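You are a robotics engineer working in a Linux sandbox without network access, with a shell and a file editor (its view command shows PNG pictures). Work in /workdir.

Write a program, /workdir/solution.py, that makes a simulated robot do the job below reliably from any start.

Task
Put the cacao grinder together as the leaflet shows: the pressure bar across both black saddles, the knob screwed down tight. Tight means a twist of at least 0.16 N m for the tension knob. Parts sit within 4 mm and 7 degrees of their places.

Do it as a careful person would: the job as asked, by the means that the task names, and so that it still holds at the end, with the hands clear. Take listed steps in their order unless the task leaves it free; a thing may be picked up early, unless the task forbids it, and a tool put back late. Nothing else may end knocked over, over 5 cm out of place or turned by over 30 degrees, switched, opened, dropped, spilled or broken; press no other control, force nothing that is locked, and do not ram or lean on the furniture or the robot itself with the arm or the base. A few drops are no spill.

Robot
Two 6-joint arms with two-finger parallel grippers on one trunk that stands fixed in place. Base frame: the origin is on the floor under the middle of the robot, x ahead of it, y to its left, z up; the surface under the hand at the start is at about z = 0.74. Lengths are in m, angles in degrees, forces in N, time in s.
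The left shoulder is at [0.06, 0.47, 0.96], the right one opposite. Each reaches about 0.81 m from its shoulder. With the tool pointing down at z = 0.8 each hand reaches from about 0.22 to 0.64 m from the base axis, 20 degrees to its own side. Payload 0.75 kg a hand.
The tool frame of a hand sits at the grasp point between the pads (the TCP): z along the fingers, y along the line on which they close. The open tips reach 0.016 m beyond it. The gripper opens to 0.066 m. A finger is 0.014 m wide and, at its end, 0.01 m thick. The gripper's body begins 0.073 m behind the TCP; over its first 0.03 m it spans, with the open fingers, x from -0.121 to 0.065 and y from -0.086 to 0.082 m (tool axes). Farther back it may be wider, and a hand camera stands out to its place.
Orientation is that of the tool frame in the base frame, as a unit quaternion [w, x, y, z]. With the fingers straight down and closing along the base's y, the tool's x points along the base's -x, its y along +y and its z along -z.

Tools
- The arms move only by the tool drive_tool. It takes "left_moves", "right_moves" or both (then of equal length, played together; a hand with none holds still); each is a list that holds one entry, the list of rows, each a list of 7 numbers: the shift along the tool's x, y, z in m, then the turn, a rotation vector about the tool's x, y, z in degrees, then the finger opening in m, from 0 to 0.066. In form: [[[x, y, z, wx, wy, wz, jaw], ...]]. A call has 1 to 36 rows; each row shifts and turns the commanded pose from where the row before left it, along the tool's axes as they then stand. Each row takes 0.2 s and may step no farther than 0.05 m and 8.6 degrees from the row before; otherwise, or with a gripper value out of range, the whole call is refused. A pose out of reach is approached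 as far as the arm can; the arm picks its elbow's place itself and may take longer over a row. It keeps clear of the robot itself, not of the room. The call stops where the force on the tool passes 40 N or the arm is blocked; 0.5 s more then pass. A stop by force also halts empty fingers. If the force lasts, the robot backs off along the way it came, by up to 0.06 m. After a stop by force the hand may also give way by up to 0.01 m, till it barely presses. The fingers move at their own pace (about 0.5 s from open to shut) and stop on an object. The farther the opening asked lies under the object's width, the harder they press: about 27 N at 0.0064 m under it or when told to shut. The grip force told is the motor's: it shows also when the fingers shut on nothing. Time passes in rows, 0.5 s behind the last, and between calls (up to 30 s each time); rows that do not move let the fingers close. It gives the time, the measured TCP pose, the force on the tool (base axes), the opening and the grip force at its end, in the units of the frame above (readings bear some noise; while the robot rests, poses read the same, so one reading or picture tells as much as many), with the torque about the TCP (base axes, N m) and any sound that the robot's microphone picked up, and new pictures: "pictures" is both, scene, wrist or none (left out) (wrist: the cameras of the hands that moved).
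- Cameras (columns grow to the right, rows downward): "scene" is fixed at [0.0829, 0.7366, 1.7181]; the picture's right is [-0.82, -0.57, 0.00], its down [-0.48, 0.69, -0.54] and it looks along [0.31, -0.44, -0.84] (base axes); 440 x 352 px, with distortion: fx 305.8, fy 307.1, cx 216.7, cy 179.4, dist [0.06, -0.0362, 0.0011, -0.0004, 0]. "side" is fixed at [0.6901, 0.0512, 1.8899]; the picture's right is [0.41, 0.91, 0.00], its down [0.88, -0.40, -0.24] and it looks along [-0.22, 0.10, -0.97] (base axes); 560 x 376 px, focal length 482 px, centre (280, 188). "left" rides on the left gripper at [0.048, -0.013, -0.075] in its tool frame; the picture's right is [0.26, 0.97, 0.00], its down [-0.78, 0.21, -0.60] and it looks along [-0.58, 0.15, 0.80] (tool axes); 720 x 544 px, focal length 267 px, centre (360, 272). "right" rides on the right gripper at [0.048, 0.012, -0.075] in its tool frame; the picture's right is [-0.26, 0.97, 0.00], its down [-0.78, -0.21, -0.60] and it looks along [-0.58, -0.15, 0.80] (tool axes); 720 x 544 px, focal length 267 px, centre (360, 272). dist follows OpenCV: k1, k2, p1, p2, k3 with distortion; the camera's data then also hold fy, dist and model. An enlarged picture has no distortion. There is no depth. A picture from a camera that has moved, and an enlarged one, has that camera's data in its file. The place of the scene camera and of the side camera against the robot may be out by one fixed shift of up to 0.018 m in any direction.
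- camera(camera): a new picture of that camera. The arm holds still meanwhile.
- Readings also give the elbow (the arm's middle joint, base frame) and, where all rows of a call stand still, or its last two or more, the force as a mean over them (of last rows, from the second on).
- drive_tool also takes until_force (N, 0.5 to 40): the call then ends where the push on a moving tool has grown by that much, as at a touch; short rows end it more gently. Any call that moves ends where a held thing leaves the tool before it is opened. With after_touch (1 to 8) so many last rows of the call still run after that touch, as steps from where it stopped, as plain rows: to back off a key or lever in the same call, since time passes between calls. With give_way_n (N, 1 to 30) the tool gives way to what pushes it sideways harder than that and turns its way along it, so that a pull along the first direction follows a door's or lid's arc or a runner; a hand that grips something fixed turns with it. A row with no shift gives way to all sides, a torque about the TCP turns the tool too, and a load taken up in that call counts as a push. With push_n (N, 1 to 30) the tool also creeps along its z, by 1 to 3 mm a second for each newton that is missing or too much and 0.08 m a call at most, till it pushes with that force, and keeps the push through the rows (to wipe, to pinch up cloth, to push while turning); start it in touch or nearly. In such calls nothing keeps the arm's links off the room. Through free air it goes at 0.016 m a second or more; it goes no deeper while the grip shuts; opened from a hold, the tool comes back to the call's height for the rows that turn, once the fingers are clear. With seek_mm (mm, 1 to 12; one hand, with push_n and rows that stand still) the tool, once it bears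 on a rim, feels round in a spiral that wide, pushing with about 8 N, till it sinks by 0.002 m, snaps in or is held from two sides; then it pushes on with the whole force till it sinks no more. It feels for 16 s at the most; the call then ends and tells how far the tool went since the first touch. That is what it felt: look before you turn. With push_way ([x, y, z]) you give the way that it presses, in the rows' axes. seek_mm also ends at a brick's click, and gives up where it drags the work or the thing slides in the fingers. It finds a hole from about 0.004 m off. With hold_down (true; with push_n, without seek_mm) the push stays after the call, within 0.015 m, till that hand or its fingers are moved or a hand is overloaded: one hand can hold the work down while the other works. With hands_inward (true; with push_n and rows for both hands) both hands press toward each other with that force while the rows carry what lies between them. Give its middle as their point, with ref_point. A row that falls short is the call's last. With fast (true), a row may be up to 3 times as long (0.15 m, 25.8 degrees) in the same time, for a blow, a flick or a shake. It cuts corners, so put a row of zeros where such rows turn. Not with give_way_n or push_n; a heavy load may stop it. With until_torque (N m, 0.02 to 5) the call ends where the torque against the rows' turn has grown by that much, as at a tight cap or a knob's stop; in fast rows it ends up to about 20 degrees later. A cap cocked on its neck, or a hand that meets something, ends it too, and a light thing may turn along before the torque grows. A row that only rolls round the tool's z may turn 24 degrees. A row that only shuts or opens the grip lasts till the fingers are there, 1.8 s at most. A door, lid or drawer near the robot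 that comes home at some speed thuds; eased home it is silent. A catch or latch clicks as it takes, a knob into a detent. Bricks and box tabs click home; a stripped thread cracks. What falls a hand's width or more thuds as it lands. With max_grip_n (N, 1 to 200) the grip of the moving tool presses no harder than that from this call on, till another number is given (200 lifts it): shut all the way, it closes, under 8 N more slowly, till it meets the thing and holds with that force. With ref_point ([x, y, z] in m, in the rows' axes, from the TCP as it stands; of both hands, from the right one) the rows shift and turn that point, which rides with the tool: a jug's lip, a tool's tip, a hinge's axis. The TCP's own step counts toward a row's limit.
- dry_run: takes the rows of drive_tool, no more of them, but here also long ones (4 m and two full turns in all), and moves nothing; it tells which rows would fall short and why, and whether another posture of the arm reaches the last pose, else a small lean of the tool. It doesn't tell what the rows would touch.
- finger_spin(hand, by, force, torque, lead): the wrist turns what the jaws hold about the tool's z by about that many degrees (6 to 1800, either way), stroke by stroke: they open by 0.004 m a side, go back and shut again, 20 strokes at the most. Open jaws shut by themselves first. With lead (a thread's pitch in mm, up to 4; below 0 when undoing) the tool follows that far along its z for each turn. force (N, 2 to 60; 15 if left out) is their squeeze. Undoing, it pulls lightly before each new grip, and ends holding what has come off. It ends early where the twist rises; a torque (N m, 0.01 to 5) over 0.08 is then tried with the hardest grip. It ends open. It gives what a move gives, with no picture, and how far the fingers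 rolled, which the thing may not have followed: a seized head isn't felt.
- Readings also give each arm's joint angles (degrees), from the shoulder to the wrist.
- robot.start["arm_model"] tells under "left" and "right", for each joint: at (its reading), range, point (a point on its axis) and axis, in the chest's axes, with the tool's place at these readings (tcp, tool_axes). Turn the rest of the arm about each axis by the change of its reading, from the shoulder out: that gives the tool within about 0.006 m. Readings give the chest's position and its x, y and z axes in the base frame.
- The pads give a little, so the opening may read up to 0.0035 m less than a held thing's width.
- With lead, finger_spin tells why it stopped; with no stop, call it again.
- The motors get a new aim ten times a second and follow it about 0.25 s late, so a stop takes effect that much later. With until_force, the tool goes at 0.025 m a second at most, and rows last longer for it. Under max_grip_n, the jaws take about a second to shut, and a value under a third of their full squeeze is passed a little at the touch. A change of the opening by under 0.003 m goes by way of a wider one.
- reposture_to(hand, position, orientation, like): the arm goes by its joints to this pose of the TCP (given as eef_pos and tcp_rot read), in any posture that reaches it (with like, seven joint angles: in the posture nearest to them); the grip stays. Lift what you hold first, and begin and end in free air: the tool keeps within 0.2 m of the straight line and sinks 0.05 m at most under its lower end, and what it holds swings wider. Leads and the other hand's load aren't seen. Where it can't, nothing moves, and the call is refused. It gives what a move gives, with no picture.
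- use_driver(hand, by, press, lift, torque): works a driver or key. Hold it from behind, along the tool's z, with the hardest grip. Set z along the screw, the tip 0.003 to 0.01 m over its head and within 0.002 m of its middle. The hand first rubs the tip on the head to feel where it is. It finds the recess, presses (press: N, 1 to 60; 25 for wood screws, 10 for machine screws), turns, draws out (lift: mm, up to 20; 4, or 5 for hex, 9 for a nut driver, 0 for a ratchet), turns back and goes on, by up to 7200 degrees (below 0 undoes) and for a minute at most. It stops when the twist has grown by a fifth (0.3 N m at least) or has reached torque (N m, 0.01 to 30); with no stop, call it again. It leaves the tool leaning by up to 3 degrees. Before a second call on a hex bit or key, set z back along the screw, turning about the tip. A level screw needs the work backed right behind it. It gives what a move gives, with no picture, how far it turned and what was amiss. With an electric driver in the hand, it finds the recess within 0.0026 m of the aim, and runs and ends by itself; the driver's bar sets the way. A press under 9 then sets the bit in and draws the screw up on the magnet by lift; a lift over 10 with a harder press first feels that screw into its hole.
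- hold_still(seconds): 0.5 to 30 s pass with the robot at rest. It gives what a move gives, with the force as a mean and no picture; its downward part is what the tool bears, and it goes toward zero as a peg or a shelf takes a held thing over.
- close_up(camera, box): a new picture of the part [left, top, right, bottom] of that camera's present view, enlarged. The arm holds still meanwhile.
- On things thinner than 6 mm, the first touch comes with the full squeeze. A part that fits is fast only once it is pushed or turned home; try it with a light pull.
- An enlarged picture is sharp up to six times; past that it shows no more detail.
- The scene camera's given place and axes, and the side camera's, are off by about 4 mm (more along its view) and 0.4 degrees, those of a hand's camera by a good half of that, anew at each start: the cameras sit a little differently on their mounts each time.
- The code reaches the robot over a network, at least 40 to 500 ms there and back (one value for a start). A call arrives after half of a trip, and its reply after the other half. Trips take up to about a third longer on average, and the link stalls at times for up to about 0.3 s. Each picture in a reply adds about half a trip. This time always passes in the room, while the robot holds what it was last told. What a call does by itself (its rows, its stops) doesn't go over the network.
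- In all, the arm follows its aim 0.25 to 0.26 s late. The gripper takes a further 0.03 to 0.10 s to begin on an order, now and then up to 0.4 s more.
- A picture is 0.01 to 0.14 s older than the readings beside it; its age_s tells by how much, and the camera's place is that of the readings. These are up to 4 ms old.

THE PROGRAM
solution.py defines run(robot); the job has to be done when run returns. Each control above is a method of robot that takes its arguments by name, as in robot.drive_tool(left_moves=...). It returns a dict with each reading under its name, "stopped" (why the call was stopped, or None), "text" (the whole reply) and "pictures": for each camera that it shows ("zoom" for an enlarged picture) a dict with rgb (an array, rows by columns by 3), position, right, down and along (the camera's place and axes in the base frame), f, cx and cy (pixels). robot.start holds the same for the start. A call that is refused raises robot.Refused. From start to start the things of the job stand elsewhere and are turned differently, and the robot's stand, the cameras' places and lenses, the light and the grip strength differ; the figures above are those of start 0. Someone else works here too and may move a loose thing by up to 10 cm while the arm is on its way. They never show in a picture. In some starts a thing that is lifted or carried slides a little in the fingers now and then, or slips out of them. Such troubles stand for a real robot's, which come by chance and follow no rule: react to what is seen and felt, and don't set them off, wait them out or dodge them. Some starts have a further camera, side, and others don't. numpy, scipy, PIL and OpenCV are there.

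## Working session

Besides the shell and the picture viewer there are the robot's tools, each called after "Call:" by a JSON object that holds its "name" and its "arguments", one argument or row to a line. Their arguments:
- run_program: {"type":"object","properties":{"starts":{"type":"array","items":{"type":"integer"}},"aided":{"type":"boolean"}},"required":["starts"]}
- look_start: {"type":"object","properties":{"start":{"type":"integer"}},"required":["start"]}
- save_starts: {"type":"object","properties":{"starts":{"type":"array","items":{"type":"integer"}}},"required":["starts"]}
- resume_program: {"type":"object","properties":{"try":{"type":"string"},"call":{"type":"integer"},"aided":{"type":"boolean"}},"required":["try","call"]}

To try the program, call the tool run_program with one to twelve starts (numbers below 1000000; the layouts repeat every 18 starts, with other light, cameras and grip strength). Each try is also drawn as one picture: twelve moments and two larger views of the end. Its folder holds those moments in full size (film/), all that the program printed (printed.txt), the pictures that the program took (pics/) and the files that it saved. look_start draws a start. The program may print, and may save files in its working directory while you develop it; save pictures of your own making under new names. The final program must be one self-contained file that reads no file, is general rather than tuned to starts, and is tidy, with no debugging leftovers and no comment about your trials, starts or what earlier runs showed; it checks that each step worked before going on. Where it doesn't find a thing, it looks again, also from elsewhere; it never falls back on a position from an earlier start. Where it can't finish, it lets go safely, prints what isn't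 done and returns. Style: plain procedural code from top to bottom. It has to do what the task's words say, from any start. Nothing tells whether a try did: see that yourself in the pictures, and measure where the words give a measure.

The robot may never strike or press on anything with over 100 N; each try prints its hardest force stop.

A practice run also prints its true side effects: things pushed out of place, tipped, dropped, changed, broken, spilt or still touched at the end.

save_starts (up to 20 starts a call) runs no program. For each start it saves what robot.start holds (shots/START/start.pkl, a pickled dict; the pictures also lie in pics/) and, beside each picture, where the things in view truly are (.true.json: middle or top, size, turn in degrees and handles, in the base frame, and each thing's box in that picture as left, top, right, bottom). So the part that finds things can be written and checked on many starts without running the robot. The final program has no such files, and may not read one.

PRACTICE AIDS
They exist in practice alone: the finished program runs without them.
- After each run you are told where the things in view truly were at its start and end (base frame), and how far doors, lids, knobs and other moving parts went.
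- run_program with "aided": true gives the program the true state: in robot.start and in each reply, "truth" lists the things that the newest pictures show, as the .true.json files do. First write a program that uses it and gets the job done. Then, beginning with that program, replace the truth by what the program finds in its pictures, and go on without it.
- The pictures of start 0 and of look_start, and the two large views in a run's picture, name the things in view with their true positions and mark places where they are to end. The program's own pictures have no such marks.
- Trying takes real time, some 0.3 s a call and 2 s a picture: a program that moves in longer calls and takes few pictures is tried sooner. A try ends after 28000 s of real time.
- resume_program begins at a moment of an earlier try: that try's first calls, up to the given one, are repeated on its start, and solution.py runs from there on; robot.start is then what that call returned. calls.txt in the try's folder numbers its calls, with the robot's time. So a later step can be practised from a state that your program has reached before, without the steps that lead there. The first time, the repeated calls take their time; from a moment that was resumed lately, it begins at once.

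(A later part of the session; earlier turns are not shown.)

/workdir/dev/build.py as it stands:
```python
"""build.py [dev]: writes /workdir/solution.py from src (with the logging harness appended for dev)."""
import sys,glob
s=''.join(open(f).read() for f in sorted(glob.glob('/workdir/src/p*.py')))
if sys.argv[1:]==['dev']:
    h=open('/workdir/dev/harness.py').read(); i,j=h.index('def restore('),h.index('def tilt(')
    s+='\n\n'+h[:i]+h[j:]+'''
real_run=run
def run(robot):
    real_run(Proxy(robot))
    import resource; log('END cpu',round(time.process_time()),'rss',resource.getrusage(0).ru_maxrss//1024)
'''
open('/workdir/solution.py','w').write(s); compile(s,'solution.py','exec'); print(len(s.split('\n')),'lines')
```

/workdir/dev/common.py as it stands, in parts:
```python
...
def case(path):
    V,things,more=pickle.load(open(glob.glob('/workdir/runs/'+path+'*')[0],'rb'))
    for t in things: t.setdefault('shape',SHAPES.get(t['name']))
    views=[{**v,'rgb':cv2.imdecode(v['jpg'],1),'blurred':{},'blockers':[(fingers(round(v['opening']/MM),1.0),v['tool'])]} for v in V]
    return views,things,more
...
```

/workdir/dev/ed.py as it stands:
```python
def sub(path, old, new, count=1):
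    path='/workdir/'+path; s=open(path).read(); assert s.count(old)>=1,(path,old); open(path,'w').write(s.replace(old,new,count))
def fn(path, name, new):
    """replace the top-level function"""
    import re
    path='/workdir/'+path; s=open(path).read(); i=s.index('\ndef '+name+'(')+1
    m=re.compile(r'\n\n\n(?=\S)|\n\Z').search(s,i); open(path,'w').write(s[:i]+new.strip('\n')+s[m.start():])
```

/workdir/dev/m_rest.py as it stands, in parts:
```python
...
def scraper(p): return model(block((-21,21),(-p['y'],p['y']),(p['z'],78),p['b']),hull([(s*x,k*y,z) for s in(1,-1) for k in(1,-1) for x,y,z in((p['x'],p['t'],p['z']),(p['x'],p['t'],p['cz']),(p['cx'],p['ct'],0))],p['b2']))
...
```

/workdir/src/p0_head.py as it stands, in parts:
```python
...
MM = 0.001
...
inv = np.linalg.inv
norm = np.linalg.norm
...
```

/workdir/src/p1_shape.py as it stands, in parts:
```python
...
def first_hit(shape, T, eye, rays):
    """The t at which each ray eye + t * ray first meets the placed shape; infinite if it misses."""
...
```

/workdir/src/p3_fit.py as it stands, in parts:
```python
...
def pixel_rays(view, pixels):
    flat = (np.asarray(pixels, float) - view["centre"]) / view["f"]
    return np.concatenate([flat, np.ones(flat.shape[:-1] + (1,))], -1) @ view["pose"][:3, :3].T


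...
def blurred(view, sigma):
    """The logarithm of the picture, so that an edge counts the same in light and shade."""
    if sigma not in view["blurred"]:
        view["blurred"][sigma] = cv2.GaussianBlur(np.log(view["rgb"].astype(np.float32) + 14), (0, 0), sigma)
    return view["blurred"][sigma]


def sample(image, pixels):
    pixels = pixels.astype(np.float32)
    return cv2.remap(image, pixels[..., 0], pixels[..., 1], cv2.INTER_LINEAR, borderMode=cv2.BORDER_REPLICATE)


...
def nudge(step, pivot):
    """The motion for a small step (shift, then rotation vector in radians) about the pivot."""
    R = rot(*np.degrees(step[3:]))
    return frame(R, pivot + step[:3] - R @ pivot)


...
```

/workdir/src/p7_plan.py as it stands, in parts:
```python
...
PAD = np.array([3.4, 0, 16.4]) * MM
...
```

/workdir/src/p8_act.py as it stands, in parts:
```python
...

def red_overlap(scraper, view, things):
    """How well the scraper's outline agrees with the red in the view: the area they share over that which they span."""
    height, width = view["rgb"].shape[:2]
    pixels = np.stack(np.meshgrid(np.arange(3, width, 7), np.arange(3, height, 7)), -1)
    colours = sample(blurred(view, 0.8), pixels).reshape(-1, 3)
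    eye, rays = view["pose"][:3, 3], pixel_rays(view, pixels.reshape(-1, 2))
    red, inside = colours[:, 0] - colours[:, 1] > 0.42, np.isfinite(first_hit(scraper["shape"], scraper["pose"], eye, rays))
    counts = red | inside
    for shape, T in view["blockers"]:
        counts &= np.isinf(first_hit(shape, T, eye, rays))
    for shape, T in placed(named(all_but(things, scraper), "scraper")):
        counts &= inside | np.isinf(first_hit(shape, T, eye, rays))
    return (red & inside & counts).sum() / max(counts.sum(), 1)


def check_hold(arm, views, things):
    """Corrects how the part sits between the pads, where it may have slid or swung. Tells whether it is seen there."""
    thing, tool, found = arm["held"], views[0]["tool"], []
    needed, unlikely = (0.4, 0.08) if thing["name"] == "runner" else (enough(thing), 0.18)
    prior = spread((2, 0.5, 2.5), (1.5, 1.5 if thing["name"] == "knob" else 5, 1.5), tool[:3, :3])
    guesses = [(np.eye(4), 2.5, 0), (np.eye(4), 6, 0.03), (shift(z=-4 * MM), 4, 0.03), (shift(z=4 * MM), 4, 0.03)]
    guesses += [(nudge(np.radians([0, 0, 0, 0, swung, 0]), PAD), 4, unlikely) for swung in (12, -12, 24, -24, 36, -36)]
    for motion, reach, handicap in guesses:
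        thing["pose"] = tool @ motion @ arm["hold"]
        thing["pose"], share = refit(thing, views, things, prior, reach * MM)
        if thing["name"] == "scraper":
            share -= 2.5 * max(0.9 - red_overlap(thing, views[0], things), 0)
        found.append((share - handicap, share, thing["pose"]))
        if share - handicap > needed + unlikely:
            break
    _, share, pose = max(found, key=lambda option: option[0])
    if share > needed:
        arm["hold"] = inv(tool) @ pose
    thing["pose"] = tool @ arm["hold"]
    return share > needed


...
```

View /tmp/m.png

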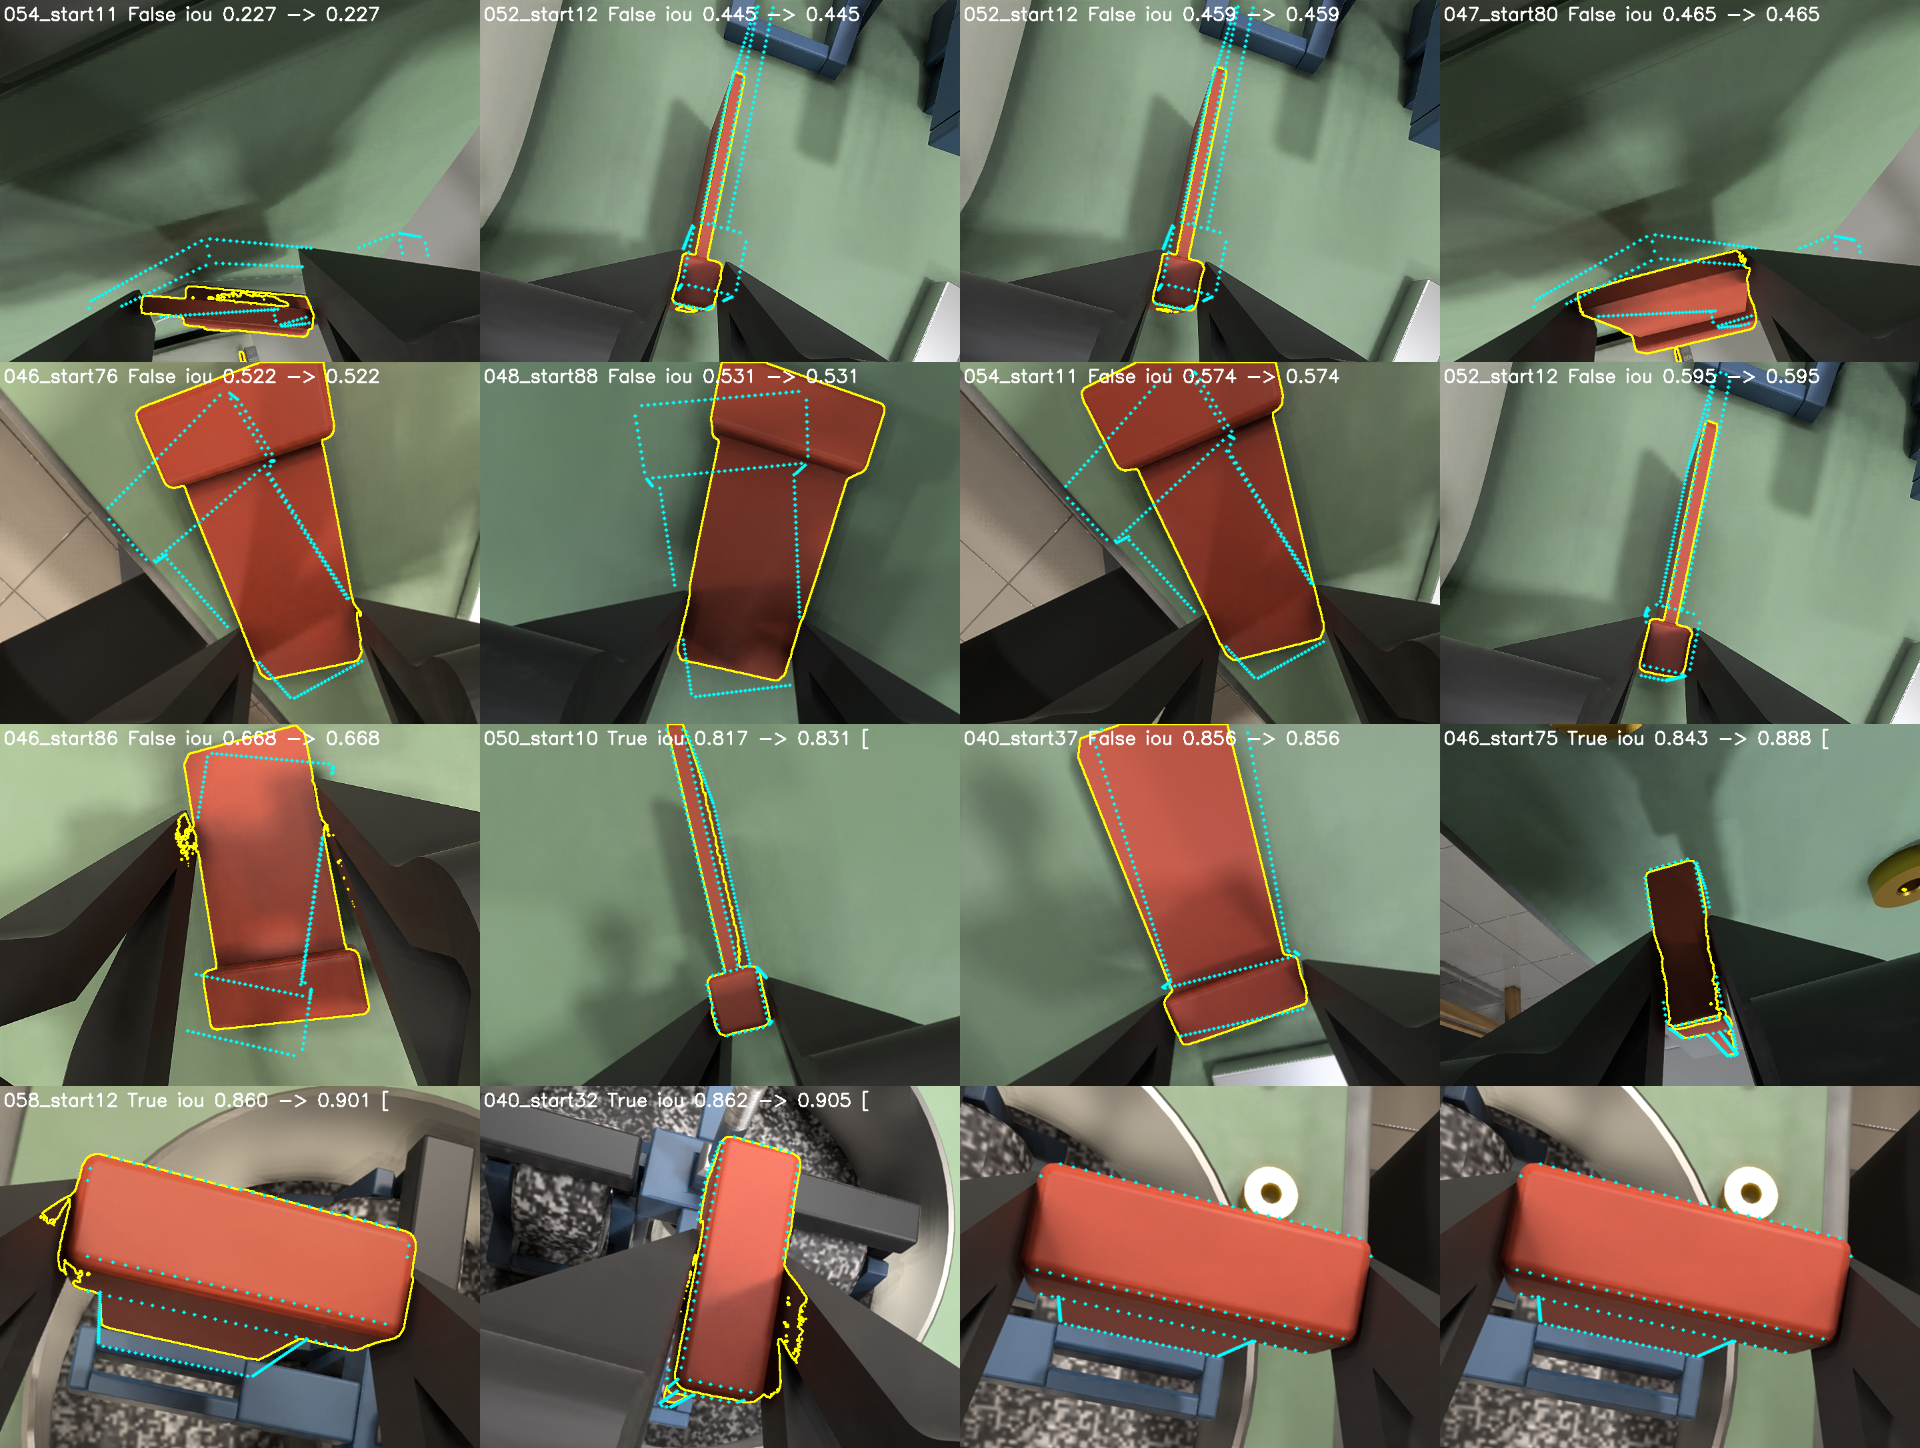

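```bash
cd /workdir; python - <<'E'
import sys; sys.path.insert(0,'dev')
from ed import sub
sub('src/p8_act.py','''def red_overlap(scraper, view, things):
    """How well the scraper's outline agrees with the red in the view: the area they share over that which they span."""
    height, width = view["rgb"].shape[:2]
    pixels = np.stack(np.meshgrid(np.arange(3, width, 7), np.arange(3, height, 7)), -1)
    colours = sample(blurred(view, 0.8), pixels).reshape(-1, 3)
    eye, rays = view["pose"][:3, 3], pixel_rays(view, pixels.reshape(-1, 2))
    red, inside = colours[:, 0] - colours[:, 1] > 0.42, np.isfinite(first_hit(scraper["shape"], scraper["pose"], eye, rays))
    counts = red | inside
''','''def red_only(view):
    """The view with all but the red blanked, so that no edge behind a scraper is taken for one of its own."""
    red = blurred(view, 0.8) @ [1, -1, 0] > 0.42
    return {**view, "rgb": np.where(red[..., None], view["rgb"], np.uint8(255)), "red": red, "blurred": {}}


def red_overlap(scraper, view, things):
    """How well the scraper's outline agrees with the red in the view: the area they share over that which they span."""
    rows, columns = np.indices(view["red"].shape)[:, ::7, ::7].reshape(2, -1)
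    eye, rays = view["pose"][:3, 3], pixel_rays(view, np.column_stack([columns, rows]))
    red, inside = view["red"][rows, columns], np.isfinite(first_hit(scraper["shape"], scraper["pose"], eye, rays))
    counts = red | inside
''')
sub('src/p8_act.py','''    for motion, reach, handicap in guesses:
        thing["pose"] = tool @ motion @ arm["hold"]
''','''    if thing["name"] == "scraper":
        views = [red_only(view) for view in views]
    for motion, reach, handicap in guesses:
        thing["pose"] = tool @ motion @ arm["hold"]
''')
sub('src/p8_act.py','share -= 2.5 * max(0.9 - red_overlap(thing, views[0], things), 0)','share -= 2.5 * max(0.95 - red_overlap(thing, views[0], things), 0)')
E
cat > dev/red_test2.py <<'E'
from common import *
old={}; 
for f in sorted(glob.glob('/workdir/bak/src_ctx18/p*.py')): exec(open(f).read(),old)
fs=sorted(f[len('/workdir/runs/'):] for f in glob.glob('/workdir/runs/0[45]*/cases/*hold_scraper.pkl') if '058_start120' not in f)
fs=['058_start120/cases/462_hold_scraper.pkl','058_start120/cases/487_hold_scraper.pkl']+fs[::-1]
k=int(sys.argv[1]); rng=np.random.default_rng(k)
for f in fs[k::2]:
    V,things,more=case(f); th=things[more['index']]; R=red_only(V[0]); out=[]
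    T=V[0]['tool']@more['hold']; final=T[2,2]>0.9 and T[2,3]>0.88
    for fn in (old['check_hold'],check_hold):
        arm={'held':th,'hold':more['hold']}; r=fn(arm,V,things); T0=th['pose']; i=red_overlap(th,R,things); errs=[]
        for n in range(3*final):
            arm={'held':th,'hold':nudge(np.r_[rng.normal(0,1.5)*MM,0,rng.normal(0,1.5)*MM,0,np.radians(rng.normal(0,4)),0],PAD)@inv(V[0]['tool'])@T0}
            errs.append(round(norm((th['pose']-T0)[:2,3])*1000,1) if fn(arm,V,things) else -1)
        out.append((r,i,T0,errs))
    print(f[:22],'F' if final else 'r',out[0][0],out[1][0],'iou %.3f %.3f'%(out[0][1],out[1][1]),'tip',((out[1][2]-out[0][2])[:3,3]*1000).round(1),*map(lambda e:[float(x) for x in e],(out[0][3],out[1][3])),flush=True)
E
cd dev; (timeout 150 python red_test2.py 0 > /tmp/s0.txt 2>&1 &  timeout 150 python red_test2.py 1 > /tmp/s1.txt 2>&1; wait); cat /tmp/s0.txt /tmp/s1.txt | grep " F " | sed 's/cases\///; s/True/T/g; s/_start/_/'; cat /tmp/s0.txt /tmp/s1.txt | grep " r " | grep False;  cat /tmp/s0.txt /tmp/s1.txt | grep -v " [rF] "
```

```text
058_120/462 F T T iou 0.737 0.967 tip [ 0.2 15.6  1.2] [2.7, 0.3, 0.4] [0.0, 0.0, 0.0]
058_208/705 F T T iou 0.965 0.975 tip [-0.3 -0.4 -0.7] [0.1, 0.1, 0.1] [0.1, 0.1, 0.1]
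058_208/633 F T T iou 0.970 0.974 tip [-0.   0.1 -0.4] [0.0, 0.0, 0.0] [0.0, 0.0, 0.0]
058_121/617 F T T iou 0.981 0.989 tip [-0.  -0.3 -0.2] [0.0, 0.0, 0.0] [0.0, 0.0, 0.0]
058_121/530 F T T iou 0.972 0.974 tip [ 0.1 -0.1 -0.1] [9.8, 1.0, 0.9] [0.4, 0.9, 1.0]
054_117/688 F T T iou 0.958 0.968 tip [-0.3 -0.5 -0.5] [2.0, 0.0, 2.7] [0.0, 0.0, 0.0]
054_117/607 F T T iou 0.945 0.955 tip [-0.1 -0.4 -0.5] [3.2, 0.0, 0.0] [0.0, 0.0, 0.0]
054_116/858 F T T iou 0.962 0.967 tip [-0.1 -0.4 -0.2] [0.0, 0.0, 0.0] [0.2, 0.2, 0.0]
051_107/656 F T T iou 0.949 0.959 tip [-0.3 -0.4 -0.3] [21.1, 0.0, 0.0] [0.0, 0.0, 0.0]
051_107/573 F T T iou 0.950 0.962 tip [-0.5 -0.6 -1.4] [19.0, 5.2, 0.5] [0.0, 0.0, 0.0]
051_106/740 F T T iou 0.963 0.971 tip [-0.  -0.3 -0.4] [0.0, 0.0, 0.0] [0.0, 0.0, 0.0]
051_105/602 F T T iou 0.965 0.972 tip [-0.1 -0.1  0.1] [0.0, 0.0, 0.0] [0.0, 0.0, 0.0]
051_105/537 F T T iou 0.974 0.977 tip [-0.1 -0.1 -0.2] [0.0, 23.7, 0.0] [0.0, 0.0, 0.0]
048_87/607_ F T T iou 0.961 0.967 tip [-0.1 -0.3 -0.2] [0.0, 0.0, 0.0] [0.0, 0.0, 0.0]
048_87/532_ F T T iou 0.963 0.967 tip [ 0.  -0.2 -0.2] [0.0, 0.0, 0.7] [0.0, 0.0, 0.0]
048_73/600_ F T T iou 0.965 0.972 tip [ 0.  -0.2 -0.3] [31.4, 0.0, 21.3] [0.0, 0.0, 0.0]
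048_72/547_ F T T iou 0.964 0.969 tip [-0.1 -0.3 -0.1] [0.2, 0.2, 0.0] [0.0, 0.0, 0.3]
048_72/472_ F T T iou 0.957 0.963 tip [ 0.1  0.2 -0.2] [0.0, 0.0, 0.0] [0.0, 0.0, 0.0]
047_83/688_ F T T iou 0.968 0.972 tip [-0.  -0.2 -0.1] [0.0, 0.0, 0.0] [0.0, 0.0, 0.0]
047_83/628_ F T T iou 0.977 0.982 tip [ 0.   0.2 -0.2] [0.0, 0.0, 0.1] [0.0, 0.0, 0.0]
047_80/513_ F T T iou 0.938 0.943 tip [ 0.1  0.3 -0.4] [0.3, 0.1, 0.1] [0.0, 0.0, 0.0]
046_86/764_ F T T iou 0.968 0.976 tip [ 0.  -0.2 -0.5] [0.0, 0.0, 0.0] [0.0, 0.0, 0.0]
046_86/658_ F T T iou 0.966 0.975 tip [-0.2 -0.3 -0.3] [0.1, 0.0, 22.0] [0.0, 0.0, 0.0]
046_74/613_ F T T iou 0.968 0.973 tip [-0.1 -0.3 -0.3] [0.0, 0.0, 0.2] [0.0, 0.0, 0.0]
046_74/538_ F T T iou 0.968 0.975 tip [-0.1 -0.3 -0.2] [0.0, 0.0, 0.0] [0.0, 0.0, 0.0]
045_68/729_ F T T iou 0.962 0.971 tip [-0.3 -0.4 -0.6] [0.0, 0.0, 0.0] [0.0, 0.3, 0.0]
045_61/628_ F T T iou 0.973 0.974 tip [ 0.1 -0.1  0.1] [14.5, 6.8, 3.1] [0.0, 0.0, 0.6]
045_61/555_ F T T iou 0.983 0.982 tip [-0.   0.1 -0.1] [4.8, 0.0, 4.9] [0.0, 0.1, 0.1]
045_59/697_ F T T iou 0.965 0.974 tip [-0.  -0.3 -0.6] [0.0, 0.0, 0.0] [0.0, 0.0, 0.0]
045_59/620_ F T T iou 0.959 0.975 tip [-0.5 -0.6 -0.7] [0.1, 0.3, 0.0] [0.0, 0.0, 0.0]
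045_57/665_ F T T iou 0.951 0.958 tip [-1.1 -0.8  0. ] [2.6, 2.8, 1.6] [1.8, 4.3, 5.4]
045_57/589_ F T T iou 0.964 0.968 tip [-0.1  0.2 -0.2] [0.0, 0.0, 0.0] [0.0, 0.1, 0.0]
040_37/674_ F T T iou 0.958 0.965 tip [-0.1 -0.3 -0.1] [0.2, 0.2, 0.2] [0.0, 0.0, 0.0]
040_37/583_ F T T iou 0.974 0.975 tip [-0.1  0.1 -0.2] [1.0, 0.0, 0.0] [0.0, 0.0, 0.0]
040_36/539_ F T T iou 0.981 0.987 tip [ 0.1 -0.3 -0.2] [0.0, 1.3, 7.5] [0.0, 0.0, 0.0]
040_36/455_ F T T iou 0.947 0.964 tip [-1.  -0.6 -1.4] [0.6, 0.5, 0.7] [0.1, 0.1, 0.1]
040_32/623_ F T T iou 0.915 0.969 tip [-2.6  2.1 -1. ] [0.1, 25.7, 4.4] [0.0, 0.0, 0.0]
040_32/571_ F T T iou 0.893 0.923 tip [ 1.3 -0.9 -2.2] [1.1, 0.0, 1.1] [0.7, 0.7, 0.4]
058_120/487 F T T iou 0.736 0.969 tip [ 0.4 15.3  5.5] [2.9, 0.3, 0.3] [0.0, 0.0, 0.0]
058_125/658 F T T iou 0.963 0.970 tip [-0.1 -0.3 -0. ] [0.0, 0.0, 0.0] [0.0, 0.0, 0.0]
058_125/580 F T T iou 0.924 0.977 tip [ 0.  -4.6  0.3] [0.0, 0.0, 0.0] [0.1, 2.7, 0.1]
058_123/644 F T T iou 0.977 0.981 tip [-0.  -0.2 -0.2] [4.2, 0.1, 0.1] [0.0, 1.3, 0.0]
058_123/541 F T T iou 0.952 0.961 tip [ 0.1  0.2 -0.1] [0.0, 0.0, 0.0] [0.0, 0.0, 0.0]
054_116/739 F T T iou 0.946 0.953 tip [ 0.1  0.3 -0.3] [0.0, 33.3, 0.1] [0.0, 0.0, 0.0]
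054_113/649 F T T iou 0.940 0.951 tip [-0.  -0.3 -0.4] [0.0, 0.0, 0.0] [0.0, 0.0, 0.0]
054_113/573 F T T iou 0.949 0.973 tip [-1.3 -1.1 -4.7] [0.6, 0.2, 0.6] [0.0, 0.0, 0.0]
054_112/635 F T T iou 0.963 0.968 tip [-0.1 -0.3  0. ] [0.0, 0.0, 0.0] [0.0, 0.0, 0.0]
054_112/569 F T T iou 0.960 0.966 tip [-0.  -0.3 -0.5] [0.0, 0.0, 0.0] [0.0, 0.0, 0.0]
054_109/704 F T T iou 0.971 0.976 tip [-0.  -0.2 -0.2] [1.2, 29.0, 19.9] [0.0, 0.0, 0.0]
054_109/594 F T T iou 0.968 0.970 tip [-0.   0.1 -0. ] [0.0, 0.0, 3.6] [0.0, 0.0, 0.0]
053_115/666 F T T iou 0.967 0.968 tip [ 0.1 -0.1 -0.1] [0.0, 0.0, 0.0] [0.0, 0.0, 0.0]
053_115/582 F T T iou 0.961 0.965 tip [ 0.1 -0.1 -0.3] [2.6, 0.0, 0.0] [0.0, 0.0, 0.0]
053_114/556 F T T iou 0.950 0.960 tip [-0.  -0.4 -0.6] [0.0, 0.0, 0.0] [0.0, 0.0, 0.0]
053_114/488 F T T iou 0.959 0.967 tip [-0.1 -0.4 -0.3] [16.0, 0.0, 0.0] [0.0, 0.0, 0.0]
053_113/124 F T T iou 0.966 0.973 tip [ 0.  -0.2 -0.1] [6.9, 0.0, 0.0] [0.0, 0.0, 0.0]
053_113/106 F T T iou 0.963 0.971 tip [-0.  -0.3 -0.2] [0.0, 0.0, 0.0] [0.0, 0.0, 0.0]
053_111/689 F T T iou 0.970 0.976 tip [ 1.2 -0.8 -0.2] [1.0, 0.4, 0.7] [1.2, 9.9, 0.9]
053_111/625 F T T iou 0.965 0.970 tip [-0.1  0.3 -0.5] [0.0, 0.0, 0.0] [0.0, 0.0, 0.0]
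051_122/671 F T T iou 0.962 0.970 tip [-0.1 -0.4 -0.2] [0.0, 0.0, 0.0] [0.0, 0.0, 0.2]
051_122/568 F T T iou 0.966 0.975 tip [-0.2 -0.3 -0.4] [0.0, 0.0, 0.0] [0.0, 0.0, 0.0]
051_108/544 F T T iou 0.964 0.969 tip [-0.1 -0.2 -0.2] [0.0, 0.0, 23.1] [0.0, 0.0, 0.0]
051_108/479 F T T iou 0.956 0.964 tip [ 0.1  0.2 -0.3] [0.3, 0.0, 0.0] [0.0, 0.0, 0.0]
050_104/750 F T T iou 0.966 0.974 tip [-0.1 -0.3 -0.3] [0.0, 0.0, 0.0] [0.0, 0.0, 0.0]
050_104/104 F T T iou 0.934 0.966 tip [ 0.2 -0.3 -2.5] [0.2, 0.2, 0.6] [0.4, 0.3, 0.1]
048_89/677_ F T T iou 0.921 0.928 tip [-0.3 -0.5 -0.8] [0.0, 13.9, 0.0] [0.0, 0.0, 0.0]
048_89/606_ F T T iou 0.962 0.968 tip [-0.1 -0.4 -0.4] [0.0, 0.0, 0.0] [0.0, 0.0, 0.0]
048_88/844_ F T T iou 0.921 0.932 tip [-0.2 -0.4 -0.4] [0.0, 0.0, 0.0] [0.0, 0.0, 0.0]
048_88/772_ F T T iou 0.928 0.939 tip [-0.2 -0.4 -0.7] [19.2, 0.0, 0.0] [0.0, 0.0, 0.1]
048_73/726_ F T T iou 0.955 0.962 tip [-0.  -0.3 -0.1] [0.0, 0.0, 0.0] [0.0, 0.0, 0.0]
047_85/630_ F T T iou 0.963 0.967 tip [-0.1 -0.3 -0.2] [0.1, 0.2, 0.0] [0.0, 0.0, 0.0]
047_85/549_ F T T iou 0.957 0.968 tip [-0.1 -0.3 -0.2] [0.0, 0.0, 0.0] [0.0, 0.0, 0.0]
047_84/547_ F T T iou 0.958 0.965 tip [-0.1 -0.3 -0.3] [0.0, 0.0, 21.1] [0.0, 0.0, 0.0]
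047_84/453_ F T T iou 0.970 0.977 tip [ 0.  -0.3 -0.2] [0.0, 2.5, 1.1] [0.1, 0.1, 0.1]
047_81/719_ F T T iou 0.962 0.988 tip [-1.  -0.4 -0.3] [2.0, 1.8, 1.2] [0.1, 0.1, 0.1]
047_81/618_ F T T iou 0.913 0.921 tip [-0.3 -0.4 -0.4] [0.0, 2.3, 6.7] [0.0, 0.0, 0.0]
047_80/625_ F T T iou 0.959 0.965 tip [-0.  -0.3 -0.1] [0.1, 0.0, 0.0] [0.0, 0.0, 0.0]
046_78/549_ F T T iou 0.963 0.970 tip [ 0.  -0.3 -0.3] [0.0, 0.0, 0.0] [0.0, 0.0, 0.0]
046_78/461_ F T T iou 0.965 0.972 tip [-0.1 -0.3 -0.2] [0.1, 5.4, 23.4] [0.0, 0.0, 0.0]
046_76/667_ F T T iou 0.967 0.973 tip [-0.  -0.3 -0.2] [0.1, 0.0, 0.0] [0.1, 0.1, 0.1]
046_76/583_ F T T iou 0.970 0.973 tip [-0.  -0.2 -0.3] [0.0, 0.0, 0.3] [0.0, 0.0, 0.0]
046_75/632_ F T T iou 0.962 0.971 tip [ 1.4 -1.3 -0.4] [0.2, 0.3, 0.8] [9.0, 0.8, 4.4]
046_75/568_ F T T iou 0.924 0.935 tip [-0.1  0.4 -0.8] [0.0, 28.7, 0.0] [0.0, 0.0, 0.0]
045_68/588_ F T T iou 0.967 0.978 tip [-0.1 -0.4 -0.6] [13.5, 13.3, 0.0] [0.1, 0.1, 0.1]
045_64/718_ F T T iou 0.942 0.953 tip [-0.2 -0.4 -0.3] [0.0, 0.0, 0.0] [0.0, 0.0, 0.0]
045_64/660_ F T T iou 0.964 0.970 tip [-0.   0.2 -0.1] [0.0, 0.0, 0.0] [0.0, 0.0, 0.0]
040_50/622_ F T T iou 0.908 0.924 tip [ 1.   0.2 -0.3] [1.6, 0.1, 0.0] [1.5, 2.2, 1.2]
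040_46/649_ F T T iou 0.980 0.984 tip [-0.  -0.2 -0.1] [0.0, 1.3, 0.0] [0.0, 0.0, 0.0]
040_46/567_ F T T iou 0.968 0.968 tip [0.  0.1 0. ] [0.0, 0.0, 0.0] [0.1, 0.1, 0.1]
040_32/583_ F T T iou 0.890 0.912 tip [-0.1 -0.8  2.4] [7.2, 12.9, 1.4] [7.1, 0.6, 0.9]
054_start116/cases/785 r False False iou 0.226 0.226 tip [0. 0. 0.] [] []
054_start112/cases/605 r False False iou 0.571 0.571 tip [0. 0. 0.] [] []
052_start124/cases/226 r True False iou 0.575 0.464 tip [ 2.4 -1.8  2.2] [] []
048_start88/cases/815_ r False False iou 0.535 0.535 tip [0. 0. 0.] [] []
046_start86/cases/600_ r False False iou 0.669 0.669 tip [0. 0. 0.] [] []
046_start76/cases/625_ r False False iou 0.518 0.518 tip [0. 0. 0.] [] []
052_start124/cases/233 r True False iou 0.669 0.593 tip [-0.3  0.7  4.6] [] []
052_start124/cases/219 r False False iou 0.451 0.451 tip [0. 0. 0.] [] []
047_start80/cases/550_ r False False iou 0.462 0.462 tip [0. 0. 0.] [] []
040_start37/cases/647_ r False True iou 0.856 0.976 tip [-1.3  4.   4.4] [] []
```

```bash
cd /workdir; python dev/build.py; python dev/lint.py; cp solution.py bak/solution_tidy_d.py; rm -rf bak/src_ctx18b; cp -r src bak/src_ctx18b; md5sum solution.py; grep -n "^def red_only" -A42 solution.py; python -c "import solution"; rm -rf __pycache__
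```

```text
2782 lines
unused top ['run'] dupes []
keys once ['down', 'along', 'position', 'cx', 'cy', 'stopped', 'ij', 'stable', 'zoom', 'turned in the hand', 'not carried', 'jammed', 'not tight', 'not found', 'out of reach']
long []
b24c60a40561cc467289145b09f0cdbb  solution.py
1920:def red_only(view):
1921-    """The view with all but the red blanked, so that no edge behind a scraper is taken for one of its own."""
1922-    red = blurred(view, 0.8) @ [1, -1, 0] > 0.42
1923-    return {**view, "rgb": np.where(red[..., None], view["rgb"], np.uint8(255)), "red": red, "blurred": {}}
1924-
1925-
1926-def red_overlap(scraper, view, things):
1927-    """How well the scraper's outline agrees with the red in the view: the area they share over that which they span."""
1928-    rows, columns = np.indices(view["red"].shape)[:, ::7, ::7].reshape(2, -1)
1929-    eye, rays = view["pose"][:3, 3], pixel_rays(view, np.column_stack([columns, rows]))
1930-    red, inside = view["red"][rows, columns], np.isfinite(first_hit(scraper["shape"], scraper["pose"], eye, rays))
1931-    counts = red | inside
1932-    for shape, T in view["blockers"]:
1933-        counts &= np.isinf(first_hit(shape, T, eye, rays))
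1934-    for shape, T in placed(named(all_but(things, scraper), "scraper")):
1935-        counts &= inside | np.isinf(first_hit(shape, T, eye, rays))
1936-    return (red & inside & counts).sum() / max(counts.sum(), 1)
1937-
1938-
1939-def check_hold(arm, views, things):
1940-    """Corrects how the part sits between the pads, where it may have slid or swung. Tells whether it is seen there."""
1941-    thing, tool, found = arm["held"], views[0]["tool"], []
1942-    needed, unlikely = (0.4, 0.08) if thing["name"] == "runner" else (enough(thing), 0.18)
1943-    prior = spread((2, 0.5, 2.5), (1.5, 1.5 if thing["name"] == "knob" else 5, 1.5), tool[:3, :3])
1944-    guesses = [(np.eye(4), 2.5, 0), (np.eye(4), 6, 0.03), (shift(z=-4 * MM), 4, 0.03), (shift(z=4 * MM), 4, 0.03)]
1945-    guesses += [(nudge(np.radians([0, 0, 0, 0, swung, 0]), PAD), 4, unlikely) for swung in (12, -12, 24, -24, 36, -36)]
1946-    if thing["name"] == "scraper":
1947-        views = [red_only(view) for view in views]
1948-    for motion, reach, handicap in guesses:
1949-        thing["pose"] = tool @ motion @ arm["hold"]
1950-        thing["pose"], share = refit(thing, views, things, prior, reach * MM)
1951-        if thing["name"] == "scraper":
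1952-            share -= 2.5 * max(0.95 - red_overlap(thing, views[0], things), 0)
1953-        found.append((share - handicap, share, thing["pose"]))
1954-        if share - handicap > needed + unlikely:
1955-            break
1956-    _, share, pose = max(found, key=lambda option: option[0])
1957-    if share > needed:
1958-        arm["hold"] = inv(tool) @ pose
1959-    thing["pose"] = tool @ arm["hold"]
1960-    return share > needed
1961-
1962-
```

Call:
{"name": "run_program", "arguments": {
  "starts": [215,216,217,218,219]
}}

```text
start 215: the program ran to its end; ended at 1691 s after 1226 calls; force stops 0; side effects: none; picture: runs/060_start215/film.png
truly, at the start (base frame, m): grinder base middle [0.511, 0.16, 0.858], turned -90.0 degrees; grinder drum middle [0.557, 0.395, 0.79], turned -162.0 degrees; thrust ring middle [0.366, 0.174, 0.758], turned -54.0 degrees; runner cradle middle [0.581, -0.069, 0.783], turned -5.0 degrees; stone runner middle [0.386, 0.561, 0.78], turned -87.0 degrees; runner saddle middle [0.414, 0.012, 0.773], turned 101.0 degrees; drum scraper middle [0.594, -0.263, 0.779], turned -177.0 degrees; spring seat middle [0.297, 0.015, 0.758], turned -180.0 degrees; stone runner middle [0.356, 0.42, 0.784], turned -90.0 degrees; runner saddle middle [0.468, -0.088, 0.773], turned -101.0 degrees; drum scraper middle [0.336, -0.208, 0.764], turned -34.0 degrees; spring seat middle [0.37, 0.06, 0.758], turned -111.0 degrees; pressure bar middle [0.357, -0.11, 0.759], turned -90.0 degrees; pressure spring middle [0.334, 0.361, 0.764], turned -127.0 degrees; tension knob middle [0.465, -0.238, 0.766], turned -118.0 degrees; scraper holder middle [0.557, -0.199, 0.774], turned -90.0 degrees
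truly, at the end (base frame, m): grinder base middle [0.511, 0.16, 0.858], turned -90.0 degrees; grinder drum middle [0.512, 0.16, 0.864], turned 144.0 degrees; thrust ring middle [0.512, 0.159, 0.882], turned -121.0 degrees; runner cradle middle [0.512, 0.16, 0.874], turned -90.0 degrees; stone runner middle [0.512, 0.21, 0.866], turned 90.0 degrees; runner saddle middle [0.512, 0.21, 0.889], turned 90.0 degrees; drum scraper middle [0.574, 0.16, 0.881], turned 0.0 degrees; spring seat middle [0.511, 0.16, 0.95], turned -75.0 degrees; stone runner middle [0.513, 0.11, 0.866], turned -90.0 degrees; runner saddle middle [0.512, 0.108, 0.889], turned 90.0 degrees; drum scraper middle [0.45, 0.159, 0.881], turned 0.0 degrees; spring seat middle [0.512, 0.16, 0.922], turned -156.0 degrees; pressure bar middle [0.512, 0.16, 0.913], turned -91.0 degrees; pressure spring middle [0.511, 0.159, 0.936], turned 75.0 degrees; tension knob middle [0.512, 0.16, 0.967], turned -135.0 degrees; runner rest middle [0.353, 0.461, 0.759], turned -90.0 degrees
The grinder is put together and its knob is tight.

start 216: the program ran to its end; ended at 1303 s after 822 calls; force stops 0; side effects: none; picture: runs/060_start216/film.png
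truly, at the start (base frame, m): grinder base middle [0.525, 0.322, 0.858], turned 86.0 degrees; grinder drum middle [0.568, 0.579, 0.79], turned -157.0 degrees; thrust ring middle [0.293, 0.5, 0.758], turned -142.0 degrees; runner cradle middle [0.544, 0.112, 0.783], turned -90.0 degrees; stone runner middle [0.398, 0.536, 0.78], turned 98.0 degrees; runner saddle middle [0.405, -0.085, 0.766], turned 89.0 degrees; drum scraper middle [0.639, -0.08, 0.758], turned -67.0 degrees; spring seat middle [0.296, 0.56, 0.758], turned 144.0 degrees; stone runner middle [0.385, 0.742, 0.78], turned -11.0 degrees; runner saddle middle [0.511, -0.14, 0.759], turned 49.0 degrees; drum scraper middle [0.472, -0.033, 0.759], turned -125.0 degrees; spring seat middle [0.362, -0.011, 0.758], turned 106.0 degrees; pressure bar middle [0.333, 0.17, 0.759], turned -117.0 degrees; pressure spring middle [0.303, 0.394, 0.764], turned -92.0 degrees; tension knob middle [0.294, 0.349, 0.766], turned -111.0 degrees; green cutting board middle [0.47, 0.327, 0.747], turned -90.0 degrees
truly, at the end (base frame, m): grinder base middle [0.525, 0.322, 0.858], turned 86.0 degrees; grinder drum middle [0.525, 0.322, 0.864], turned 115.0 degrees; thrust ring middle [0.525, 0.321, 0.882], turned 166.0 degrees; runner cradle middle [0.524, 0.322, 0.874], turned -93.0 degrees; stone runner middle [0.522, 0.272, 0.866], turned -93.0 degrees; runner saddle middle [0.527, 0.372, 0.889], turned 88.0 degrees; drum scraper middle [0.587, 0.318, 0.881], turned -3.0 degrees; spring seat middle [0.525, 0.322, 0.922], turned -173.0 degrees; stone runner middle [0.527, 0.372, 0.866], turned -93.0 degrees; runner saddle middle [0.522, 0.27, 0.889], turned -92.0 degrees; drum scraper middle [0.462, 0.325, 0.881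], turned -3.0 degrees; spring seat middle [0.525, 0.322, 0.95], turned 148.0 degrees; pressure bar middle [0.525, 0.322, 0.913], turned -91.0 degrees; pressure spring middle [0.526, 0.322, 0.936], turned 55.0 degrees; tension knob middle [0.525, 0.322, 0.967], turned -62.0 degrees; runner rest middle [0.355, 0.627, 0.759], turned -90.0 degrees
The grinder is put together and its knob is tight.

start 217: the program ran to its end; ended at 2688 s after 1491 calls; force stops 0; side effects: none; picture: runs/060_start217/film.png
truly, at the start (base frame, m): grinder base middle [0.517, 0.167, 0.858], turned -91.0 degrees; grinder drum middle [0.541, 0.47, 0.79], turned -67.0 degrees; thrust ring middle [0.314, 0.154, 0.758], turned 177.0 degrees; runner cradle middle [0.547, -0.049, 0.783], turned -91.0 degrees; stone runner middle [0.341, 0.309, 0.78], turned 10.0 degrees; runner saddle middle [0.418, -0.021, 0.773], turned -91.0 degrees; drum scraper middle [0.526, -0.268, 0.754], turned 76.0 degrees; spring seat middle [0.652, 0.246, 0.758], turned -120.0 degrees; stone runner middle [0.313, 0.427, 0.78], turned 34.0 degrees; runner saddle middle [0.314, -0.117, 0.773], turned 79.0 degrees; drum scraper middle [0.668, -0.107, 0.779], turned -58.0 degrees; spring seat middle [0.674, 0.159, 0.744], turned -176.0 degrees; pressure bar middle [0.356, -0.1, 0.759], turned -91.0 degrees; pressure spring middle [0.311, 0.112, 0.764], turned 12.0 degrees; tension knob middle [0.312, 0.225, 0.766], turned 48.0 degrees; green cutting board middle [0.477, 0.168, 0.747], turned -91.0 degrees
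truly, at the end (base frame, m): grinder base middle [0.422, 0.195, 0.858], turned -82.0 degrees; grinder drum middle [0.423, 0.195, 0.864], turned -27.0 degrees; thrust ring middle [0.422, 0.196, 0.882], turned 173.0 degrees; runner cradle middle [0.422, 0.196, 0.874], turned -82.0 degrees; stone runner middle [0.429, 0.146, 0.866], turned -82.0 degrees; runner saddle middle [0.416, 0.246, 0.889], turned -82.0 degrees; drum scraper middle [0.484, 0.204, 0.881], turned 7.0 degrees; spring seat middle [0.423, 0.196, 0.95], turned 143.0 degrees; stone runner middle [0.416, 0.246, 0.866], turned -82.0 degrees; runner saddle middle [0.429, 0.146, 0.889], turned 98.0 degrees; drum scraper middle [0.36, 0.187, 0.881], turned 8.0 degrees; spring seat middle [0.422, 0.196, 0.922], turned 46.0 degrees; pressure bar middle [0.423, 0.195, 0.913], turned -84.0 degrees; pressure spring middle [0.424, 0.195, 0.936], turned -95.0 degrees; tension knob middle [0.423, 0.195, 0.967], turned -131.0 degrees; runner rest middle [0.369, 0.47, 0.759], turned -91.0 degrees
The grinder is put together and its knob is tight.

start 218: the program ran to its end; ended at 2116 s after 1250 calls; force stops 0; side effects: none; picture: runs/060_start218/film.png
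truly, at the start (base frame, m): grinder base middle [0.515, 0.215, 0.858], turned -90.0 degrees; grinder drum middle [0.577, 0.451, 0.79], turned 99.0 degrees; thrust ring middle [0.413, 0.427, 0.758], turned 177.0 degrees; runner cradle middle [0.551, 0.0, 0.783], turned -90.0 degrees; stone runner middle [0.367, 0.607, 0.78], turned -154.0 degrees; runner saddle middle [0.301, 0.027, 0.766], turned 177.0 degrees; drum scraper middle [0.44, -0.189, 0.759], turned -129.0 degrees; spring seat middle [0.399, 0.378, 0.758], turned 81.0 degrees; stone runner middle [0.318, 0.418, 0.78], turned -22.0 degrees; runner saddle middle [0.632, -0.209, 0.766], turned 146.0 degrees; drum scraper middle [0.466, -0.107, 0.759], turned -36.0 degrees; spring seat middle [0.384, 0.245, 0.758], turned 42.0 degrees; pressure bar middle [0.36, -0.074, 0.759], turned -115.0 degrees; pressure spring middle [0.442, 0.482, 0.764], turned 35.0 degrees; tension knob middle [0.395, 0.033, 0.766], turned -110.0 degrees; green cutting board middle [0.476, 0.215, 0.747], turned -90.0 degrees
truly, at the end (base frame, m): grinder base middle [0.515, 0.215, 0.858], turned -90.0 degrees; grinder drum middle [0.516, 0.214, 0.864], turned 31.0 degrees; thrust ring middle [0.515, 0.214, 0.882], turned 104.0 degrees; runner cradle middle [0.516, 0.215, 0.874], turned -89.0 degrees; stone runner middle [0.516, 0.164, 0.866], turned -89.0 degrees; runner saddle middle [0.514, 0.266, 0.889], turned -89.0 degrees; drum scraper middle [0.453, 0.213, 0.881], turned 1.0 degrees; spring seat middle [0.515, 0.215, 0.922], turned -175.0 degrees; stone runner middle [0.514, 0.265, 0.866], turned -89.0 degrees; runner saddle middle [0.517, 0.164, 0.889], turned 91.0 degrees; drum scraper middle [0.578, 0.216,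 0.881], turned 2.0 degrees; spring seat middle [0.516, 0.215, 0.95], turned 87.0 degrees; pressure bar middle [0.516, 0.215, 0.913], turned -87.0 degrees; pressure spring middle [0.517, 0.216, 0.936], turned 100.0 degrees; tension knob middle [0.516, 0.215, 0.967], turned 123.0 degrees; runner rest middle [0.36, 0.515, 0.759], turned -90.0 degrees
The grinder is put together and its knob is tight.

start 219: the program ran to its end; ended at 1400 s after 978 calls; force stops 1, the hardest at 40 N; side effects: none; picture: runs/060_start219/film.png
truly, at the start (base frame, m): grinder base middle [0.462, 0.16, 0.858], turned -90.0 degrees; grinder drum middle [0.483, 0.395, 0.79], turned -90.0 degrees; thrust ring middle [0.327, 0.181, 0.758], turned 104.0 degrees; runner cradle middle [0.498, -0.055, 0.783], turned -90.0 degrees; stone runner middle [0.392, 0.552, 0.78], turned -6.0 degrees; runner saddle middle [0.385, -0.216, 0.773], turned 39.0 degrees; drum scraper middle [0.579, -0.222, 0.759], turned -27.0 degrees; spring seat middle [0.61, 0.184, 0.752], turned 122.0 degrees; stone runner middle [0.281, 0.324, 0.78], turned 160.0 degrees; runner saddle middle [0.622, -0.118, 0.759], turned 78.0 degrees; drum scraper middle [0.617, 0.044, 0.779], turned 57.0 degrees; spring seat middle [0.372, -0.148, 0.758], turned -39.0 degrees; pressure bar middle [0.296, 0.076, 0.759], turned 105.0 degrees; tension knob middle [0.359, -0.03, 0.766], turned 63.0 degrees; green cutting board middle [0.423, 0.16, 0.747], turned -90.0 degrees; scraper holder middle [0.508, -0.2, 0.774], turned -90.0 degrees
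truly, at the end (base frame, m): grinder base middle [0.463, 0.159, 0.858], turned -90.0 degrees; grinder drum middle [0.464, 0.16, 0.864], turned -99.0 degrees; thrust ring middle [0.463, 0.16, 0.882], turned -20.0 degrees; runner cradle middle [0.463, 0.159, 0.874], turned -90.0 degrees; stone runner middle [0.462, 0.21, 0.866], turned -90.0 degrees; runner saddle middle [0.463, 0.21, 0.889], turned 90.0 degrees; drum scraper middle [0.401, 0.159, 0.881], turned -180.0 degrees; spring seat middle [0.463, 0.16, 0.922], turned -149.0 degrees; stone runner middle [0.463, 0.108, 0.866], turned 90.0 degrees; runner saddle middle [0.464, 0.108, 0.889], turned 90.0 degrees; drum scraper middle [0.525, 0.16, 0.881], turned 1.0 degrees; spring seat middle [0.463, 0.16, 0.95], turned -109.0 degrees; pressure bar middle [0.463, 0.159, 0.913], turned -90.0 degrees; pressure spring middle [0.464, 0.16, 0.936], turned 145.0 degrees; tension knob middle [0.463, 0.159, 0.967], turned 106.0 degrees; runner rest middle [0.308, 0.46, 0.759], turned -90.0 degrees
The grinder is put together and its knob is tight.
```

```bash
cd /workdir; md5sum solution.py runs/060_start219/solution.py bak/solution_tidy_d.py; grep -nE "open\(|pickle|truth|^class |imwrite|imread" solution.py | head; grep -n "^import\|^from\|print(" solution.py
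```

```text
b24c60a40561cc467289145b09f0cdbb  solution.py
b24c60a40561cc467289145b09f0cdbb  runs/060_start219/solution.py
b24c60a40561cc467289145b09f0cdbb  bak/solution_tidy_d.py
2:import functools
3:import itertools
5:import cv2
6:import numpy as np
7:from scipy.spatial import ConvexHull
8:from scipy.spatial.transform import Rotation
9:from scipy.stats import siegelslopes
2775:            print("Interrupted:", error)
2777:        print("Not done: these parts are not fitted:", ", ".join(open_steps(things)))
2779:        print("Not done: the knob is not tight.")
2781:        print("The grinder is put together and its knob is tight.")
```

View /workdir/runs/060_start217/film.png

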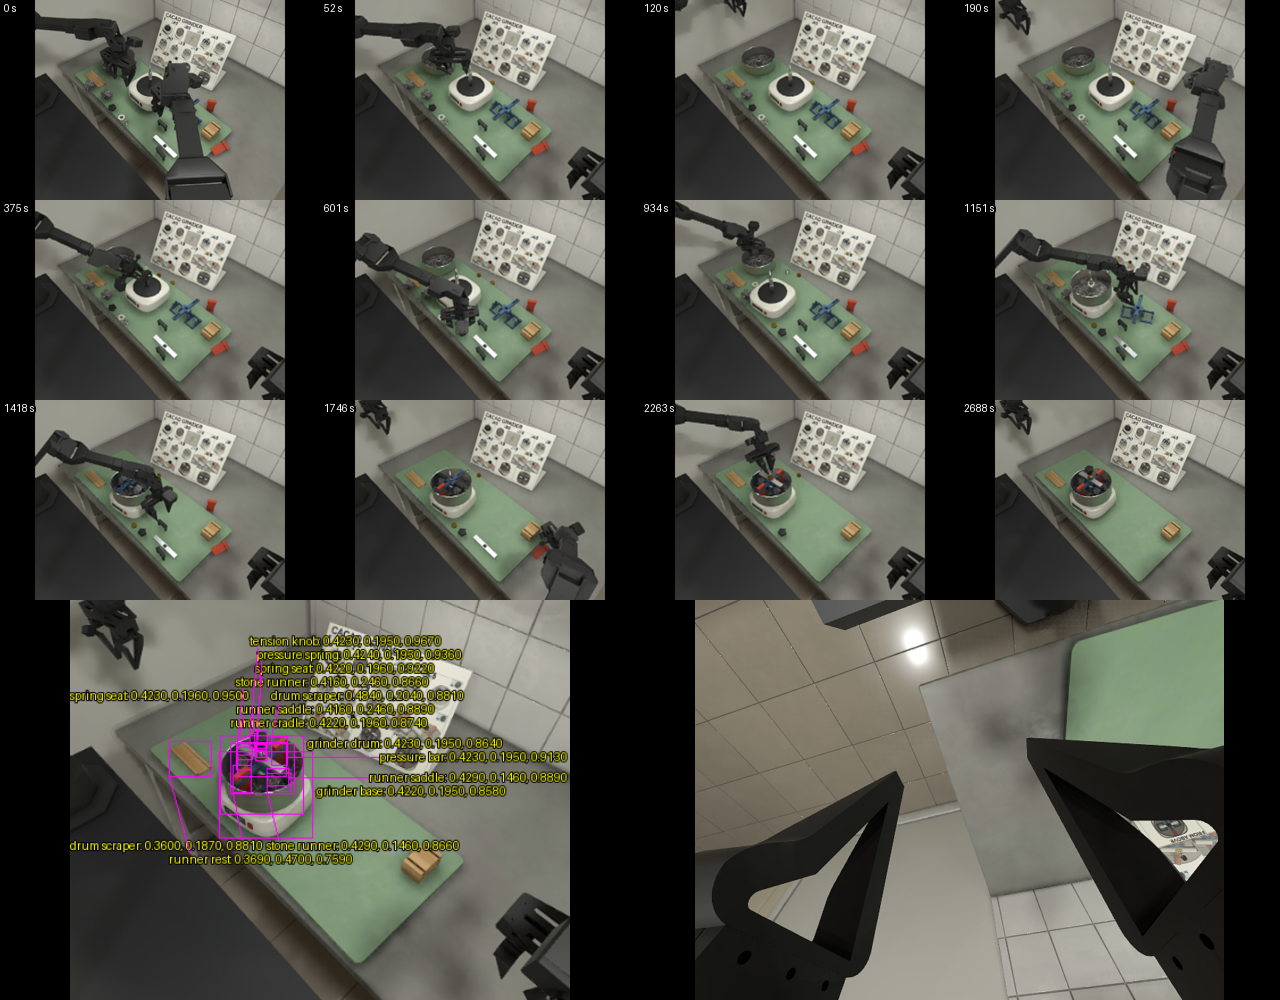

